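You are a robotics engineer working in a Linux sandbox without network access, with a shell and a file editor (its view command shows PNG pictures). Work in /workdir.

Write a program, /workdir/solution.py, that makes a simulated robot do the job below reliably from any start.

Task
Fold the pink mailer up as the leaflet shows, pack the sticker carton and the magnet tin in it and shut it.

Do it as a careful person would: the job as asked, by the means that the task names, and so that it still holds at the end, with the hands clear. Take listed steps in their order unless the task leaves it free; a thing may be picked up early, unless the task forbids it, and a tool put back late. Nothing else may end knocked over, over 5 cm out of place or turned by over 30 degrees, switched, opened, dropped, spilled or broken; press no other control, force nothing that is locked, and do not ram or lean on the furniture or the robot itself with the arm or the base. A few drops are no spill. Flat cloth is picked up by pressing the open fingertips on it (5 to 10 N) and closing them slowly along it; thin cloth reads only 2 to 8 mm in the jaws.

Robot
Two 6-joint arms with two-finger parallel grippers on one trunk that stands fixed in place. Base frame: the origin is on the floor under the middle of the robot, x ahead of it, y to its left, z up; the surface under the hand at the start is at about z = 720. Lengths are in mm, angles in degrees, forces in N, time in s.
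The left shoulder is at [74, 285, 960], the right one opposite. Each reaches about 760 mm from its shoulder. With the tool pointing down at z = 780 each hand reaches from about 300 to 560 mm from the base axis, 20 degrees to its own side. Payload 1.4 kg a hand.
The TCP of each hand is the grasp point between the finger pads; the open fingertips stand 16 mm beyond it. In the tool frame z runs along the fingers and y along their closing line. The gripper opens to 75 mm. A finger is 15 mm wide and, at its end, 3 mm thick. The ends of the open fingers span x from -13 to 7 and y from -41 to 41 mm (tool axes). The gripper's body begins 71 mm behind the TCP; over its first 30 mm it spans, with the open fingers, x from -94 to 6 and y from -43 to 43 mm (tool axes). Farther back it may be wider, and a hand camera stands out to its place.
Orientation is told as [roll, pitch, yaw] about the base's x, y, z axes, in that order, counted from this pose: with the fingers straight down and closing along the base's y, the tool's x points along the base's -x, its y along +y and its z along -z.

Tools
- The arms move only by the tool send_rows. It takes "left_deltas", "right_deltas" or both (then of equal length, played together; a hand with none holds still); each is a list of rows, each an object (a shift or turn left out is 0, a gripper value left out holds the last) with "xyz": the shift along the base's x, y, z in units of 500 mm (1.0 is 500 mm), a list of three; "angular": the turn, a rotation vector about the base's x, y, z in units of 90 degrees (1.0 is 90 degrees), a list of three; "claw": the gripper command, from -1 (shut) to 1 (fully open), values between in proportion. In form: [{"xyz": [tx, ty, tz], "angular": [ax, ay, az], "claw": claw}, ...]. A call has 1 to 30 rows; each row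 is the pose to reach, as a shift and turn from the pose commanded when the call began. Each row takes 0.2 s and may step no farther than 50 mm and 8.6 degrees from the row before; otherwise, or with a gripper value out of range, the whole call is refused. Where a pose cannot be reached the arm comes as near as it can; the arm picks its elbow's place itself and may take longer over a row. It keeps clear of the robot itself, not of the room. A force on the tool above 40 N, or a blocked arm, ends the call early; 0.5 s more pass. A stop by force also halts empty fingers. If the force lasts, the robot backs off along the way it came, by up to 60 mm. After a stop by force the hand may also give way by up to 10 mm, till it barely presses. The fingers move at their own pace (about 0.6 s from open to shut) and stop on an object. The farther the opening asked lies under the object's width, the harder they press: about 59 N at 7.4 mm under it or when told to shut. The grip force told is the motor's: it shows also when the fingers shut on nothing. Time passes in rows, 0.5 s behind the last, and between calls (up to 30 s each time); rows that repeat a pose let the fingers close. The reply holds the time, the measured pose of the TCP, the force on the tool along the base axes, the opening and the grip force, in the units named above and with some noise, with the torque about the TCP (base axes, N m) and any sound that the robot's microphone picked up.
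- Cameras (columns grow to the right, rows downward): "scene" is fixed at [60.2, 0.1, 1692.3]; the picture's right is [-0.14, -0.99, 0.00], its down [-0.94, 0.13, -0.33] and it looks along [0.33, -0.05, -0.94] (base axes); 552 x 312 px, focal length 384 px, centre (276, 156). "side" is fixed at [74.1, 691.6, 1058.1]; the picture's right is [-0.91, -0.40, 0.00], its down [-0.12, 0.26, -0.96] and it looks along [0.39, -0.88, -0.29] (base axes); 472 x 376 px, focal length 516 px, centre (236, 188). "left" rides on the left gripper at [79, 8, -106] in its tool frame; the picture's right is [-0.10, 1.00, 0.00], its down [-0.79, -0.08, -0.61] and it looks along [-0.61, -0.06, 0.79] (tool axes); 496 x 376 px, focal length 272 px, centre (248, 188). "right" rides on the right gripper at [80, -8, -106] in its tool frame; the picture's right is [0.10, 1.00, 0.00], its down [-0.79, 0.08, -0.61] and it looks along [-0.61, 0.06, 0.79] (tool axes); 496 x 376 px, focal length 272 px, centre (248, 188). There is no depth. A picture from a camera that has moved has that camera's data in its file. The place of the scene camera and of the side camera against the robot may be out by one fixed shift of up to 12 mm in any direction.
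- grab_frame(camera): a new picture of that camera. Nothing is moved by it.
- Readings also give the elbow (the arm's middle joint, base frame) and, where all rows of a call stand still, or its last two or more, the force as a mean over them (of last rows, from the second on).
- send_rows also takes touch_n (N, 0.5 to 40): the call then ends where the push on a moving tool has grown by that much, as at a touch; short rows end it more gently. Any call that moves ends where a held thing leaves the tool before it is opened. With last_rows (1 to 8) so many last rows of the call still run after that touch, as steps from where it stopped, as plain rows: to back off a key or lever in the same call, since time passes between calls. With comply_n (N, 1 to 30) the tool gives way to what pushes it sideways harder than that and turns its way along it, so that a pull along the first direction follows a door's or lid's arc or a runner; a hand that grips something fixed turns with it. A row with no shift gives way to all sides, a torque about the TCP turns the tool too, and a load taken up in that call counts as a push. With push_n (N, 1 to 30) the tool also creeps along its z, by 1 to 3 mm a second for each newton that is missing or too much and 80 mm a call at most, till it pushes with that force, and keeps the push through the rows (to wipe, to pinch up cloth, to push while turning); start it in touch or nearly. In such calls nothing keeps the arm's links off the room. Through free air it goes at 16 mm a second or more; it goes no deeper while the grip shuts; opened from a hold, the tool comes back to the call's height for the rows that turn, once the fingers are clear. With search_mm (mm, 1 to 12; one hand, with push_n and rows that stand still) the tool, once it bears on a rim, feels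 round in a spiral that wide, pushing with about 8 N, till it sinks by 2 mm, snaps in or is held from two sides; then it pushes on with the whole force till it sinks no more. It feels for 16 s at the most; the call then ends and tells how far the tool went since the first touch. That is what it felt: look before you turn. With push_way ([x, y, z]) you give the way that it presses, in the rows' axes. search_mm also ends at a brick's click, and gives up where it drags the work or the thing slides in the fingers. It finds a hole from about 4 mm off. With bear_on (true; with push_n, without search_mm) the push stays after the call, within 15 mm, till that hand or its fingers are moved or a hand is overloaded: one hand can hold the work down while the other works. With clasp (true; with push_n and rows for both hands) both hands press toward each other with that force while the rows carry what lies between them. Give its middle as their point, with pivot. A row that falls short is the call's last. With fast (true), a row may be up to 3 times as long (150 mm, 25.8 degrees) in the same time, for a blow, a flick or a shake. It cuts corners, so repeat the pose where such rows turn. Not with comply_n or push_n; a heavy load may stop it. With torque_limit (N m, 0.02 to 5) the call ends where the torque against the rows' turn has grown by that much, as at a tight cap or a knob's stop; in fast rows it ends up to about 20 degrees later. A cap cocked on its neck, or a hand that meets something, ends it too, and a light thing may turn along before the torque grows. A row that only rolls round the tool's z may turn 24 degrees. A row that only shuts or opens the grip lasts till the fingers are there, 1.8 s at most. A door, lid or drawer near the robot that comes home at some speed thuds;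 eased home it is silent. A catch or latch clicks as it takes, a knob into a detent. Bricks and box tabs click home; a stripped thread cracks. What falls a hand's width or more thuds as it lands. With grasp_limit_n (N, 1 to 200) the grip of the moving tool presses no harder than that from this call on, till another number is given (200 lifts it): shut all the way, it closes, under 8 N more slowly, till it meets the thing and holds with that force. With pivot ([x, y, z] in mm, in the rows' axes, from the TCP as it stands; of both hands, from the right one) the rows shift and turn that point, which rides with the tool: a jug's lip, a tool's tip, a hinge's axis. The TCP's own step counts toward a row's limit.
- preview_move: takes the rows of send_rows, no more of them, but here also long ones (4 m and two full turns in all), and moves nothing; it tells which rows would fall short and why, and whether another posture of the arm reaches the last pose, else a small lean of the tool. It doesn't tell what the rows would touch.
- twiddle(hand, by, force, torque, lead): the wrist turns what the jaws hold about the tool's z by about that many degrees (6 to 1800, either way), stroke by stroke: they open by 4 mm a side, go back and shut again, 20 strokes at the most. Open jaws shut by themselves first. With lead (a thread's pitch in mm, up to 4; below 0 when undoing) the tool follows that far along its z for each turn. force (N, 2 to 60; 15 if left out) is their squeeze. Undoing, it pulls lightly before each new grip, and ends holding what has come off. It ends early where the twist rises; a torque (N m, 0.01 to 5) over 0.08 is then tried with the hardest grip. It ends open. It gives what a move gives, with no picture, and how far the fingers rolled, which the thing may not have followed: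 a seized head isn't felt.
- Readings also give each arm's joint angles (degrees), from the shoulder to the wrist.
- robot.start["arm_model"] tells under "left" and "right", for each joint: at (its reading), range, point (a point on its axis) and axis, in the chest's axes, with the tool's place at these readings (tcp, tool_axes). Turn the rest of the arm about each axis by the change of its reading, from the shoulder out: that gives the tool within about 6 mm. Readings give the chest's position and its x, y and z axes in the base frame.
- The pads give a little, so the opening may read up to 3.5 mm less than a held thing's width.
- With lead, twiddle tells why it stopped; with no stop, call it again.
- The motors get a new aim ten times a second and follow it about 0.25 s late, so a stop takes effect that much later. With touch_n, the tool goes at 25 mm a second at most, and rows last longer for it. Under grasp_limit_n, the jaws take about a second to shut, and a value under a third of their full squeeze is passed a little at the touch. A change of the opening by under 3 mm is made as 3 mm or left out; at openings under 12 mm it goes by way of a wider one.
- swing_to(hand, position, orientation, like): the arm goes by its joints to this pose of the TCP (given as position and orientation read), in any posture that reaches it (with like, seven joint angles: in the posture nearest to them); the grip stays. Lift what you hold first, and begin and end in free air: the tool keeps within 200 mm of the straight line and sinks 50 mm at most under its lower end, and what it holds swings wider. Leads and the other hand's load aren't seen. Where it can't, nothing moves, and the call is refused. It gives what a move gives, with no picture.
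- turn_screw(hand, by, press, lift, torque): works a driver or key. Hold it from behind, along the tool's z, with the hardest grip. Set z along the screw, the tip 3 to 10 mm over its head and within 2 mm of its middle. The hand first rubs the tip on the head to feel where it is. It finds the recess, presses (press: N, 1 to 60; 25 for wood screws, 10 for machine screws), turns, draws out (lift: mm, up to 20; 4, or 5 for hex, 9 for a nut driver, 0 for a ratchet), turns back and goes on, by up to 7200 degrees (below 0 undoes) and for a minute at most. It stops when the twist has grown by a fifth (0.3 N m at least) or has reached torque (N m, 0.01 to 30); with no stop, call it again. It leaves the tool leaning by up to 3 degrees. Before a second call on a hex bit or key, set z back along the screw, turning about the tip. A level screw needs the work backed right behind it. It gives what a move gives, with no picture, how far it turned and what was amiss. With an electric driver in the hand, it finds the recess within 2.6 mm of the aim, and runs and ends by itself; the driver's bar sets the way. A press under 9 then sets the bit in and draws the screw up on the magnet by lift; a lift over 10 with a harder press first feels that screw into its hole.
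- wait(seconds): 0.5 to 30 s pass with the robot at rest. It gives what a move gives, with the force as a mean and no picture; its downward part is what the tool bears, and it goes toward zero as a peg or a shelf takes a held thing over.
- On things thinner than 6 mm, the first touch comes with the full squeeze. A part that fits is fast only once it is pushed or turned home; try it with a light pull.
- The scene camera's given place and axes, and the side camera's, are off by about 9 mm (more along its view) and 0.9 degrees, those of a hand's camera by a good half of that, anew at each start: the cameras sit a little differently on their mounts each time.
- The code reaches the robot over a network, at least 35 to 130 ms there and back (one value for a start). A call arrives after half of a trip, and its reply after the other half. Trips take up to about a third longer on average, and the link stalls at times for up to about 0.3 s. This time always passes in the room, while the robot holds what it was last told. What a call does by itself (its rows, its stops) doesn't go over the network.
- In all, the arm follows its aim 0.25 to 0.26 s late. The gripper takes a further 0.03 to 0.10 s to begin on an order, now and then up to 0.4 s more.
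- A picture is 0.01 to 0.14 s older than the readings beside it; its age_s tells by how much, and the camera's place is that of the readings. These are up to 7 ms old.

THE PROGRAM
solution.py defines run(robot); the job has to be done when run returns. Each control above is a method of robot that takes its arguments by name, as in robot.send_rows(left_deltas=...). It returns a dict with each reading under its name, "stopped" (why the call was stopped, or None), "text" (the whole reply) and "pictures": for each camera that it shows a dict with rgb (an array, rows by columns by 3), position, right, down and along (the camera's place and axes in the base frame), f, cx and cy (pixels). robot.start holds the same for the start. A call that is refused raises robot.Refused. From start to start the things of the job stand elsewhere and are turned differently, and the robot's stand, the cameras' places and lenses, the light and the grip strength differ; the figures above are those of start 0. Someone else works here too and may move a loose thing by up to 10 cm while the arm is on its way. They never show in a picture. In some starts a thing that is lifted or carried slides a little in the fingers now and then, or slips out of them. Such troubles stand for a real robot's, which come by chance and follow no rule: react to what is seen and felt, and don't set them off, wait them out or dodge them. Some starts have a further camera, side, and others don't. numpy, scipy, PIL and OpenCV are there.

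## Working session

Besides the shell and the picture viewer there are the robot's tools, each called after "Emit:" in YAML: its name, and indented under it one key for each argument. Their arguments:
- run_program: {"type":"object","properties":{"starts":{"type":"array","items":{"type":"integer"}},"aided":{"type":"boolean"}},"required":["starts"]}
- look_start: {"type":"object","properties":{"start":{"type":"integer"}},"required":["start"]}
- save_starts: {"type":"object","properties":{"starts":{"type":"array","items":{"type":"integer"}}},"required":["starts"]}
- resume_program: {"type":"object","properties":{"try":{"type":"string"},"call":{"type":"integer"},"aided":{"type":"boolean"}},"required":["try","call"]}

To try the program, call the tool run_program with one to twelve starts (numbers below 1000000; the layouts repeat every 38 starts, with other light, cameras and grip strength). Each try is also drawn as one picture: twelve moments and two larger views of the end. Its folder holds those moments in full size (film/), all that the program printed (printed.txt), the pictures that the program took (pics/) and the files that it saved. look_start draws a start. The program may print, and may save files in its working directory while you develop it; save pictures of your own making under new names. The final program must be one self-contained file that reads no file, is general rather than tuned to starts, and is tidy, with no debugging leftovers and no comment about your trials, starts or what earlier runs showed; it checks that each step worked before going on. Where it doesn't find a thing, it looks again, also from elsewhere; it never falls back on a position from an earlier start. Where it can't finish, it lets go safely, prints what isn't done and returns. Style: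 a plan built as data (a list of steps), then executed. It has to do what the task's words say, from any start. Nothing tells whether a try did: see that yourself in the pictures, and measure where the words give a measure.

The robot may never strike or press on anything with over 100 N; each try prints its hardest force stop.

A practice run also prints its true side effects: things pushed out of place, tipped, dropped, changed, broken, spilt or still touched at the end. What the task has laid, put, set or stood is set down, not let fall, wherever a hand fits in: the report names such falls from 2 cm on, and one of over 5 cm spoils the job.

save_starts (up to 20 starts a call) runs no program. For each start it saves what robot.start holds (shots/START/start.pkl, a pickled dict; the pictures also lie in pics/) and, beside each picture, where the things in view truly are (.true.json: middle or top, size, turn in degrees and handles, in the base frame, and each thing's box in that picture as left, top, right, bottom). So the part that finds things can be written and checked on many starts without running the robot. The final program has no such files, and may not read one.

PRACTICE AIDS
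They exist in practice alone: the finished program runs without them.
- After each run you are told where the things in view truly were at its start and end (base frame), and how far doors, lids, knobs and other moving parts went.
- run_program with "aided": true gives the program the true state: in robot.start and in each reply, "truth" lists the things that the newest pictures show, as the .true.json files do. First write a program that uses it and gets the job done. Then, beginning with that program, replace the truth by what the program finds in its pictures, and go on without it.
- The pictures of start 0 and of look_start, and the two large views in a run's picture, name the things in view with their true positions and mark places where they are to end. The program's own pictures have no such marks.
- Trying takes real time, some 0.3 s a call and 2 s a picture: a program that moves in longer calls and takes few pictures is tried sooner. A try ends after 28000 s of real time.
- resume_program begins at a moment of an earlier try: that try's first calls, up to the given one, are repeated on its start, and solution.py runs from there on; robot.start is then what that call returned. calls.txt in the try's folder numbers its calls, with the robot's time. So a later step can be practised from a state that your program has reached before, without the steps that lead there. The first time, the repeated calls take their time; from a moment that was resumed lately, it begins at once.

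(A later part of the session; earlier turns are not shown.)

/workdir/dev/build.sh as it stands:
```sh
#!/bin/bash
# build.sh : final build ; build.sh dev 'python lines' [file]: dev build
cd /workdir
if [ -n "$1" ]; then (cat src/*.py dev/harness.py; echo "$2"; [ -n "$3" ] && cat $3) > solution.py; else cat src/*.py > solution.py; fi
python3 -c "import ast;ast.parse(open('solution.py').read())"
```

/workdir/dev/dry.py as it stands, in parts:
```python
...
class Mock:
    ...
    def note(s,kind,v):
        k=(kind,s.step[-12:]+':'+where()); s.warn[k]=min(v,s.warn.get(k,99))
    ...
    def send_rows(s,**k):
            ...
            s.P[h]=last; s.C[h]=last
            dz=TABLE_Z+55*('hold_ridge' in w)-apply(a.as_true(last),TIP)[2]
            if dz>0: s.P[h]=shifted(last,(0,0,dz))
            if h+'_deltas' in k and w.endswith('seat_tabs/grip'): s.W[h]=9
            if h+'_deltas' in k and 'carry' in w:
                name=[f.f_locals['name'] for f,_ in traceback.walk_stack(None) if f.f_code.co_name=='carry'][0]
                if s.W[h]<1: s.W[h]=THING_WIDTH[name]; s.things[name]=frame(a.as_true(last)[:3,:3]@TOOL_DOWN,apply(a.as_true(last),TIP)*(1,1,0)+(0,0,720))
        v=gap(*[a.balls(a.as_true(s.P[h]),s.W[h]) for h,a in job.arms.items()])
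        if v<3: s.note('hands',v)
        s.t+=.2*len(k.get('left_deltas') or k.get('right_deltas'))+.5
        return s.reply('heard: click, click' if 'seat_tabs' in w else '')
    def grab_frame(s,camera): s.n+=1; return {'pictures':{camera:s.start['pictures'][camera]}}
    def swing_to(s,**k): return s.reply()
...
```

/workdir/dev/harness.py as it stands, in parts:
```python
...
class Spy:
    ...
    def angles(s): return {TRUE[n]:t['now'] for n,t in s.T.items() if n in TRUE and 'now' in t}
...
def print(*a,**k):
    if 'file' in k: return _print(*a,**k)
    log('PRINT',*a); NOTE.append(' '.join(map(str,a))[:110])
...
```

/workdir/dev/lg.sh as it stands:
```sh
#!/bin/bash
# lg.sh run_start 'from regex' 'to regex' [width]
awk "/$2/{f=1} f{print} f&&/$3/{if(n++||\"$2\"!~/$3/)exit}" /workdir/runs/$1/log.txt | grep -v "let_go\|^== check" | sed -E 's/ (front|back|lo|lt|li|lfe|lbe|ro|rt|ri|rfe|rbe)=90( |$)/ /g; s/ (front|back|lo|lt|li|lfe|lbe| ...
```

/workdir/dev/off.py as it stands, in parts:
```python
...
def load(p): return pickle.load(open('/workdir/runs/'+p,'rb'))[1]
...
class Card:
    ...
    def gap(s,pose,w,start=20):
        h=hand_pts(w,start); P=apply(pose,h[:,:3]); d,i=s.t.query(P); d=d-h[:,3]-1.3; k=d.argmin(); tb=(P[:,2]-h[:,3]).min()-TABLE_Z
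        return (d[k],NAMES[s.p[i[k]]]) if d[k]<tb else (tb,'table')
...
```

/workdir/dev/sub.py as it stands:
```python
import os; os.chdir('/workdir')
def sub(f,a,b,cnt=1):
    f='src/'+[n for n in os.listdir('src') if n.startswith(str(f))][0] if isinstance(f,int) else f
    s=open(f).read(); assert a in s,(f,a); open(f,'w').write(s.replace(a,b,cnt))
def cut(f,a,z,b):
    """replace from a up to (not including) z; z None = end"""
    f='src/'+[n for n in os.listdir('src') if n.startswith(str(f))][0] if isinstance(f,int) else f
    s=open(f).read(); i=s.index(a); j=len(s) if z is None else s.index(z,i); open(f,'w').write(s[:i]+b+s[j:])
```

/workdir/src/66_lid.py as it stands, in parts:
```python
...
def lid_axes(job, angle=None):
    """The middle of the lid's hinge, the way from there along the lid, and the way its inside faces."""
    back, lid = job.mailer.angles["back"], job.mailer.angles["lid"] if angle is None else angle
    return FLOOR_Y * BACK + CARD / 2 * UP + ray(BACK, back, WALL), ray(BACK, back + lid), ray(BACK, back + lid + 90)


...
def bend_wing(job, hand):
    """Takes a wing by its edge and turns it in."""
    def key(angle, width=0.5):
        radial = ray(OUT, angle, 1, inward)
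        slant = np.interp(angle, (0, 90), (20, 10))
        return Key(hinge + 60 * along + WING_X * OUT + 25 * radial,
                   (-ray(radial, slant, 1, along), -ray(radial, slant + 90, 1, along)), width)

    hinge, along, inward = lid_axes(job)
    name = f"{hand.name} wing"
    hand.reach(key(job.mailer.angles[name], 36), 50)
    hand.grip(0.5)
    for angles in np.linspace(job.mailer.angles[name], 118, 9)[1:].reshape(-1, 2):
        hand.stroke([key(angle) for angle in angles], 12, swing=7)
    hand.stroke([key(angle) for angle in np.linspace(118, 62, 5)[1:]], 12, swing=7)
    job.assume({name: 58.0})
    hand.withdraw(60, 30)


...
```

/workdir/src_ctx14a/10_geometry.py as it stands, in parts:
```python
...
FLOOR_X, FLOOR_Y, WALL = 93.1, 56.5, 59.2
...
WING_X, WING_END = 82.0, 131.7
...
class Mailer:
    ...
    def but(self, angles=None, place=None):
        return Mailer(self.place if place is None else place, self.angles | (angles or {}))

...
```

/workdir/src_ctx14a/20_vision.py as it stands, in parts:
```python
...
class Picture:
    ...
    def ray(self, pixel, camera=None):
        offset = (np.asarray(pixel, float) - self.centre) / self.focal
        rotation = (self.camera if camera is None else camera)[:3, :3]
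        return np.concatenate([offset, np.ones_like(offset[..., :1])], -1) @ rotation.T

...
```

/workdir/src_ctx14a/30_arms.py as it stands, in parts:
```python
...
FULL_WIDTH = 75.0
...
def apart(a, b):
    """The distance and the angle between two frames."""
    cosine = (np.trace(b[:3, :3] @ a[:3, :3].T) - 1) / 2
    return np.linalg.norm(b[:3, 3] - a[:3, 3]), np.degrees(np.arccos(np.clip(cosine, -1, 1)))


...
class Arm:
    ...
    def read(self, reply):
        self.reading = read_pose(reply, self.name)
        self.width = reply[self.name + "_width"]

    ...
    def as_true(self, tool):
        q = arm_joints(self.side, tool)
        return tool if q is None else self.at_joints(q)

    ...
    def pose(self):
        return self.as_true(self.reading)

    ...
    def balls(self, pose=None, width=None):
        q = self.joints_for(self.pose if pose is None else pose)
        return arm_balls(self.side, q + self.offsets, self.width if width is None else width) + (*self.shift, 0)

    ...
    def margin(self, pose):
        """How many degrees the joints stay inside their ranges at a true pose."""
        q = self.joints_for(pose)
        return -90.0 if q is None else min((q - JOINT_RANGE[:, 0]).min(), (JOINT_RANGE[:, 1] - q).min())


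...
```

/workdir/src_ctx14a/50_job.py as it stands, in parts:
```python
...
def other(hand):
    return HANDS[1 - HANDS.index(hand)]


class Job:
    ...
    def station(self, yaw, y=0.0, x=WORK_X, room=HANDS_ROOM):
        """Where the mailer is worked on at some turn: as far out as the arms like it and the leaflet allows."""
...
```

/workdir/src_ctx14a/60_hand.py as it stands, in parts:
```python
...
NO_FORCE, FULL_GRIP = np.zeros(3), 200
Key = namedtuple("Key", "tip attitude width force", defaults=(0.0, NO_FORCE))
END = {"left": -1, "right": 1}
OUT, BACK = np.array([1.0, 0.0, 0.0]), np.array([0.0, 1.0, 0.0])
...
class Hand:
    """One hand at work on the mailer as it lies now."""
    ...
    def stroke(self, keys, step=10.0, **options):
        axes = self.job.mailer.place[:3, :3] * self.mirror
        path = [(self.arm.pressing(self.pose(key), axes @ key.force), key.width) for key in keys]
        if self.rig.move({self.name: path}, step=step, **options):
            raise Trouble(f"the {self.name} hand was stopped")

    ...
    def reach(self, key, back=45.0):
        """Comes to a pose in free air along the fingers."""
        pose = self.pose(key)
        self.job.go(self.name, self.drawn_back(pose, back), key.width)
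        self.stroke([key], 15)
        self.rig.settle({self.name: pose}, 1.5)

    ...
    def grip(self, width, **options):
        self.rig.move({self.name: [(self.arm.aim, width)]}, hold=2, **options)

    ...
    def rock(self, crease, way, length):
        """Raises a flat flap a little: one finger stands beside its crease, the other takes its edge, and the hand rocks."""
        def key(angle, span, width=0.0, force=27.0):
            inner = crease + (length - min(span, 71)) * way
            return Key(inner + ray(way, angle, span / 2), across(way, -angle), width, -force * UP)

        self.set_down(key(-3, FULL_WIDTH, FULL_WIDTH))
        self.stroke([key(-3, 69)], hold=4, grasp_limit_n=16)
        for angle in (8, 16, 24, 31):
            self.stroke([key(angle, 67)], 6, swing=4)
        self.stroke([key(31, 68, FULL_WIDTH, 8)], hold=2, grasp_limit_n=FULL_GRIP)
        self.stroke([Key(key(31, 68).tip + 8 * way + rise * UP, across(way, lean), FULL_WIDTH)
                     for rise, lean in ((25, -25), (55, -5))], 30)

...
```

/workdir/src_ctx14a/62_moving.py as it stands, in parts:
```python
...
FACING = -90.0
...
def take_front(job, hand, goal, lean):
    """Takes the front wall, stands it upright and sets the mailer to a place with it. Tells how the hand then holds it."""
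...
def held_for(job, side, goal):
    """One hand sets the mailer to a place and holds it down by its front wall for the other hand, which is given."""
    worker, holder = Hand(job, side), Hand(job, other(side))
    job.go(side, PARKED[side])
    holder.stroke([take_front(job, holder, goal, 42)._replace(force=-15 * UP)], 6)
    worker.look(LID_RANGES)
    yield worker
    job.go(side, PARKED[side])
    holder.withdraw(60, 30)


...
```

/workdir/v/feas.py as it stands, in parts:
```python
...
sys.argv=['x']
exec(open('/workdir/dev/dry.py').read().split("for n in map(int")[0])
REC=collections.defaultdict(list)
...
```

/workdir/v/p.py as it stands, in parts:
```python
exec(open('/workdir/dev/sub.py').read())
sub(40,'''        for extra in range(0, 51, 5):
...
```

```bash
cd /workdir; cat > dev/armgap.py <<'E'
exec(open('/workdir/dev/off.py').read())
job=pickle.load(open('runs/082_start202/ck_0560.pkl','rb'))[-1]
side='right'; card=None
for x in (408,380):
  for yaw,hx,lean,top,slant2,lid in [(14,40,42,118,10,-30),(14,40,42,118,10,-36),(14,40,50,118,10,-30),(14,40,50,118,10,-40),(14,40,50,116,10,-40),(14,38,52,116,10,-40),(14,43,48,116,10,-40),(14,43,48,116,10,-45),(14,36,56,116,10,-40),(14,40,50,116,16,-40)]:
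    job.mailer=job.mailer.but({'lid':-30},job.station(FACING-yaw*END[side],x=x))
    w,h=Hand(job,side),Hand(job,other(side))
    hk=Key(hx*OUT-FLOOR_Y*BACK+ray(-BACK,91.5,36),(lean,-1.5,90),0.5)
    HB=h.arm.balls(h.pose(hk),2)
    hinge,along,inward=lid_axes(job,lid); angle=top
    radial=ray(OUT,angle,1,inward); slant=slant2
    k=Key(hinge+60*along+WING_X*OUT+25*radial,(-ray(radial,slant,1,along),-ray(radial,slant+90,1,along)),0.5)
    B=w.arm.balls(w.pose(k),2); D=cdist(B[:,:3],HB[:,:3])-B[:,3:]-HB[:,3]
    C=Card(job.mailer,('front',))
    print(x,yaw,hx,lean,top,slant2,lid,'hand %.0f limbs %.0f'%(D[:20].min(),D[20:].min()),'margins %.0f %.0f'%(w.arm.margin(w.pose(k)),h.arm.margin(h.pose(hk))),'holder card %.1f %s'%C.gap(h.pose(hk),2,0),'open %.1f %s'%C.gap(h.pose(hk),42,0))
E
python3 dev/armgap.py; dev/lg.sh 082_start200 'fold the left wing try 1' 'STEP 11' | cut -c1-130
```

```text
408 14 40 42 118 10 -30 hand -5 limbs 33 margins 25 47 holder card 10.5 left top open 10.2 left top
408 14 40 42 118 10 -36 hand -6 limbs 43 margins 21 47 holder card 10.5 left top open 10.2 left top
408 14 40 50 118 10 -30 hand 10 limbs 56 margins 25 39 holder card 4.1 left top open 3.6 left top
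408 14 40 50 118 10 -40 hand 11 limbs 72 margins 18 39 holder card 4.1 left top open 3.6 left top
408 14 40 50 116 10 -40 hand 16 limbs 78 margins 23 39 holder card 4.1 left top open 3.6 left top
408 14 38 52 116 10 -40 hand 18 limbs 82 margins 23 37 holder card 3.0 left top open 2.5 left top
408 14 43 48 116 10 -40 hand 15 limbs 75 margins 23 41 holder card 3.4 left top open 3.2 left top
408 14 43 48 116 10 -45 hand 19 limbs 84 margins 18 41 holder card 3.4 left top open 3.2 left top
408 14 36 56 116 10 -40 hand 23 limbs 92 margins 23 33 holder card 1.3 left inner open 1.2 left top
408 14 40 50 116 16 -40 hand 20 limbs 91 margins 18 39 holder card 4.1 left top open 3.6 left top
380 14 40 42 118 10 -30 hand -5 limbs 33 margins 25 48 holder card 10.5 left top open 10.2 left top
380 14 40 42 118 10 -36 hand -6 limbs 44 margins 22 48 holder card 10.5 left top open 10.2 left top
380 14 40 50 118 10 -30 hand 10 limbs 56 margins 25 40 holder card 4.1 left top open 3.6 left top
380 14 40 50 118 10 -40 hand 11 limbs 74 margins 20 40 holder card 4.1 left top open 3.6 left top
380 14 40 50 116 10 -40 hand 16 limbs 79 margins 24 40 holder card 4.1 left top open 3.6 left top
380 14 38 52 116 10 -40 hand 18 limbs 84 margins 24 38 holder card 3.0 left top open 2.5 left top
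380 14 43 48 116 10 -40 hand 15 limbs 76 margins 24 42 holder card 3.4 left top open 3.2 left top
380 14 43 48 116 10 -45 hand 19 limbs 86 margins 20 42 holder card 3.4 left top open 3.2 left top
380 14 36 56 116 10 -40 hand 23 limbs 93 margins 24 34 holder card 1.3 left inner open 1.2 left top
380 14 40 50 116 16 -40 hand 20 limbs 93 margins 20 40 holder card 4.1 left top open 3.6 left top
#### fold the left wing try 1
480 reach r(41,-56,40.2) w42 F(-1,0,-1)
482 grip r(40,-54,38.4) w2.6 g59 F(0,0,-1) | x=412
483 take_front r(51,-44,41.3) w2.6 g59 F(0,0,0) | x=409 y=3 yaw=-76
486 held_for r(42,-55,35.8) w2.6 g59 F(0,0,-14)
[489] LOOK 0.79 n 367 1s (409,2,-76) err(-1,-2,0) lid=-40 tuck=14 ri=90 
491 reach l(-107,96,103.4) w36 F(0,0,0)
493 grip l(-107,96,109.5) w2.2 g59 F(0,0,0)
494 bend_wing l(-103,87,117.8) w2.2 g58 F(1,0,-1) | lw=27
495 bend_wing l(-95,78,125.1) w2.2 g59 F(3,3,-4) | lid=-35 lw=56
496 bend_wing l(-84,73,128.7) w1.9 g59 F(1,3,-3) | lid=-32 lw=87
497 bend_wing l(-70,75,127.4) w2.2 g59 F(-1,1,-1) | lw=118
498 bend_wing l(-95,79,126.4) w2.2 g59 F(3,2,-4) | lid=-34 lw=61
499 withdraw l(-95,80,126.7) w1.9 g59 F(0,0,0)
500 grip l(-95,80,126.6) w30 F(0,0,0) | lw=58
501 withdraw l(-121,50,169.4) w30 F(-1,-1,1)
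[504] LOOK 0.71 n 270 1s (410,2,-77) err(0,-1,-1) lid=-36 tuck=20[13] lw=60 
506 reach l(-114,79,94.4) w52 F(0,0,0)
509 flatten_wing l(-89,75,101.0) w52 F(1,0,-1) | lw=80
510 flatten_wing l(-74,74,102.1) w52 F(2,0,-1) | lw=103
511 flatten_wing l(-61,75,103.4) w46 F(2,0,-1) | lw=123
512 flatten_wing l(-48,74,105.0) w36 F(2,0,-1) | lid=-38 lw=136
513 flatten_wing l(-39,75,104.4) w29 F(3,0,0) | lid=-36 lw=150
514 grip l(-37,79,102.8) w10 F(1,-1,0) | lid=-33 lw=171
515 flatten_wing l(-49,61,105.7) w75 F(-1,0,0) | lid=-36 lw=93
516 flatten_wing l(-119,60,105.0) w75 F(-1,0,1)
518 withdraw r(43,-54,39.2) w2.6 g59 F(0,0,-1)
519 grip r(43,-55,38.3) w29 F(0,0,-1)
520 withdraw r(83,-57,77.7) w29 F(1,0,1)
[525] LOOK 0.75 n 662 1s (410,1,-76) err(0,-2,0) lid=-36 tuck=17 lw=93 
STEP 9 @477 fold the left wing: ok x1 (410,1,-76) err(0,-2,0) lid=-36 tuck=17 lw=93 
#### fold the tuck flap try 1
529 reach l(-42,-56,38.5) w42 F(0,0,0)
531 grip l(-39,-54,40.1) w2.6 g59 F(0,0,-1) | x=415
532 take_front l(-105,-18,41.2) w2.6 g59 F(1,0,0) | y=49 yaw=-104
534 settle l(-39,-54,39.7) w2.6 g59 F(1,0,-1) | x=417
535 held_for l(-41,-56,35.6) w2.6 g59 F(-1,0,-13)
[538] LOOK 0.69 n 213 1s (418,44,-105) err(1,-4,-1) lid=-35 tuck=15 lw=93 
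540 reach r(52,130,180.0) w40 F(0,0,-1)
542 grip r(53,129,173.4) w2.2 g59 F(-1,0,-1) | tuck=16
543 fold_tuck r(53,126,173.6) w2.2 g59 F(-1,1,-1) | lid=-38 tuck=31
544 fold_tuck r(53,123,170.2) w2.2 g59 F(-2,1,-1) | lid=-41 tuck=50
545 fold_tuck r(53,123,162.6) w2.2 g59 F(-2,2,-1) | lid=-44 tuck=70
546 fold_tuck r(53,120,154.5) w2.2 g59 F(-2,2,-1) | lid=-46 tuck=89
547 fold_tuck r(53,120,144.3) w2.2 g59 F(-1,1,0) | lid=-49 tuck=108
548 fold_tuck r(52,120,132.8) w2.2 g59 F(0,1,0) | lid=-52 tuck=128
549 fold_tuck r(53,66,181.6) w2.2 g60 F(2,-1,1) | lid=-18 tuck=72
550 withdraw r(53,67,181.4) w2.2 g59 F(0,0,0)
551 grip r(53,67,181.2) w30 F(0,0,0) | lid=-26 tuck=69
552 withdraw r(104,44,199.5) w30 F(3,-2,1) | tuck=65
554 withdraw l(-39,-60,38.2) w2.6 g59 F(0,0,-1)
555 grip l(-39,-60,38.1) w29 F(0,0,-1)
556 withdraw l(-79,-62,77.9) w29 F(-1,0,1) | lid=-31
[561] LOOK 0.71 n 535 2s (417,46,-105) err(0,-2,-1) lid=-31 tuck=67 lw=92 
STEP 10 @526 fold the tuck flap: ok x1 (417,46,-105) err(0,-2,-1) lid=-31 tuck=67 lw=92 
#### fold the right wing try 1
565 reach l(-40,-54,41.5) w42 F(0,0,-1)
567 grip l(-40,-55,39.3) w2.6 g59 F(1,0,-1) | x=421 y=47
568 take_front l(7,-52,40.3) w2.6 g60 F(0,0,0) | x=413 y=2
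572 held_for l(-42,-56,36.9) w2.6 g59 F(0,0,-14)
[575] LOOK 0.64 n 254 1s (413,-3,-104) err(1,-4,-1) lid=-31 tuck=66 lw=83[92] 
577 reach r(108,88,109.7) w36 F(0,0,0)
579 grip r(108,86,112.3) w1.9 g60 F(0,0,0)
580 bend_wing r(104,76,119.4) w2.2 g59 F(-2,1,-1) | rw=28
581 bend_wing r(96,67,124.6) w2.2 g59 F(-3,3,-4) | rw=57 lid=-26
582 bend_wing r(83,61,126.8) w2.2 g59 F(0,3,-2) | rw=88 lid=-23
[583] ['the right forearm leant on something, up to 5 N']
583 bend_wing r(67,65,126.3) w2.2 g59 F(1,2,0) | rw=118 tuck=59
[584] ['the right forearm leant on something, up to 5 N']
584 bend_wing r(92,69,125.8) w2.2 g60 F(-1,1,-1) | rw=62 lid=-25 x=415 yaw=-102
585 withdraw r(92,68,126.0) w1.9 g59 F(0,0,0)
586 grip r(92,68,125.9) w30 F(0,0,0) | rw=59 lid=-32
587 withdraw r(119,34,164.6) w30 F(1,-1,1)
[590] LOOK 0.58 n 189 2s (416,-3,-103) err(1,-5,-1) lid=-32 tuck=61 lw=85[92] rw=64[59]
592 reach r(115,78,95.0) w52 F(0,0,0)
594 flatten_wing r(88,71,103.3) w52 F(-1,0,0) | rw=82 lid=-33
595 flatten_wing r(72,72,105.9) w52 F(-2,0,-1) | rw=104
596 flatten_wing r(60,73,106.9) w46 F(-2,0,-1) | rw=121 lid=-36
597 flatten_wing r(49,71,106.6) w36 F(-3,0,0) | rw=136
598 flatten_wing r(39,72,106.6) w27 F(-3,0,-1) | rw=151 lid=-33
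599 grip r(37,75,105.3) w8.6 g9 F(-1,-1,0) | rw=172 lid=-30
600 flatten_wing r(48,58,106.8) w75 F(1,0,0) | rw=93 lid=-35
601 flatten_wing r(119,56,104.2) w75 F(1,0,1)
603 withdraw l(-42,-61,40.1) w2.6 g59 F(0,0,-1)
604 grip l(-42,-61,39.6) w30 F(0,0,-1)
605 withdraw l(-84,-64,77.8) w30 F(-1,0,2)
[610] LOOK 0.70 n 580 1s (416,-2,-103) err(2,-4,0) lid=-34 tuck=60 lw=92 rw=93
STEP 11 @562 fold the right wing: ok x1 (416,-2,-103) err(2,-4,0) lid=-34 tuck=60 lw=92 rw=93 
```

```bash
cd /workdir; python3 - <<'E'
exec(open('dev/sub.py').read())
sub(66,'''    """Takes a wing by its edge and turns it in."""
    def key(angle, width=0.5):
        radial = ray(OUT, angle, 1, inward)
''','''    """Takes a wing by its edge and turns it in, tipping the lid back so that the wrists stay apart."""
    def key(angle, width=0.5):
        hinge, along, inward = lid_axes(job, np.interp(angle, (job.mailer.angles[name], 100), (lid, min(lid, -44))))
        radial = ray(OUT, angle, 1, inward)
''')
sub(66,'''    hinge, along, inward = lid_axes(job)
    name = f"{hand.name} wing"
    hand.reach(key(job.mailer.angles[name], 36), 50)''','''    lid, name = job.mailer.angles["lid"], f"{hand.name} wing"
    hand.reach(key(job.mailer.angles[name], 36), 50)''')
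sub(62,'take_front(job, holder, goal, 42)','take_front(job, holder, goal, 46)')
sub(60,'''        self.stroke([key(31, 68, FULL_WIDTH, 8)], hold=2, grasp_limit_n=FULL_GRIP)
''','''        self.grip(min(FULL_WIDTH, self.arm.width + 4))
        self.stroke([key(31, 68, FULL_WIDTH, 8)], hold=2, grasp_limit_n=FULL_GRIP)
''')
sub('dev/dry.py',"        if v<3: s.note('hands',v)\n","        if v<3: s.note('hands',v)\n        v=gap(*[a.balls(a.as_true(s.P[h]),s.W[h])[20:] for h,a in job.arms.items()])\n        if v<90: s.note('limbs',v)\n")
E
python3 dev/dry.py 0 3 12 17 21 36 2>&1 | tail -8; dev/build.sh dev 'CHEAT=False'
```

```text
0 t=794 calls 490 x 408.0 408.0 limbs e right side:fold_side/roll_inner_wall/follow 88; limbs e right side:fold_side/roll_inner_wall 84; limbs he left side:fold_side/roll_inner_wall 88; limbs he left wing:fold_wing/bend_wing 90; limbs e right wing:fold_wing/bend_wing 90
3 t=814 calls 511 x 408.0 408.0 limbs e right side:fold_side/roll_inner_wall/follow 88; limbs e right side:fold_side/roll_inner_wall 84; limbs he left side:fold_side/roll_inner_wall 88; limbs he left wing:fold_wing/bend_wing 90; limbs e right wing:fold_wing/bend_wing 90
12 t=802 calls 496 x 408.0 408.0 limbs e right side:fold_side/roll_inner_wall/follow 88; limbs e right side:fold_side/roll_inner_wall 84; limbs he left side:fold_side/roll_inner_wall 88; limbs he left wing:fold_wing/bend_wing 90; limbs e right wing:fold_wing/bend_wing 90
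17 t=800 calls 496 x 408.0 408.0 limbs e right side:fold_side/roll_inner_wall/follow 88; limbs e right side:fold_side/roll_inner_wall 84; limbs he left side:fold_side/roll_inner_wall 88; limbs he left wing:fold_wing/bend_wing 90; limbs e right wing:fold_wing/bend_wing 90
21 t=803 calls 496 x 408.0 408.0 limbs e right side:fold_side/roll_inner_wall/follow 88; limbs e right side:fold_side/roll_inner_wall 84; limbs he left side:fold_side/roll_inner_wall 88; limbs he left wing:fold_wing/bend_wing 90; limbs e right wing:fold_wing/bend_wing 90
36 t=796 calls 497 x 408.0 408.0 limbs e right side:fold_side/roll_inner_wall/follow 88; limbs e right side:fold_side/roll_inner_wall 84; limbs he left side:fold_side/roll_inner_wall 88; limbs he left wing:fold_wing/bend_wing 90; limbs e right wing:fold_wing/bend_wing 90
```

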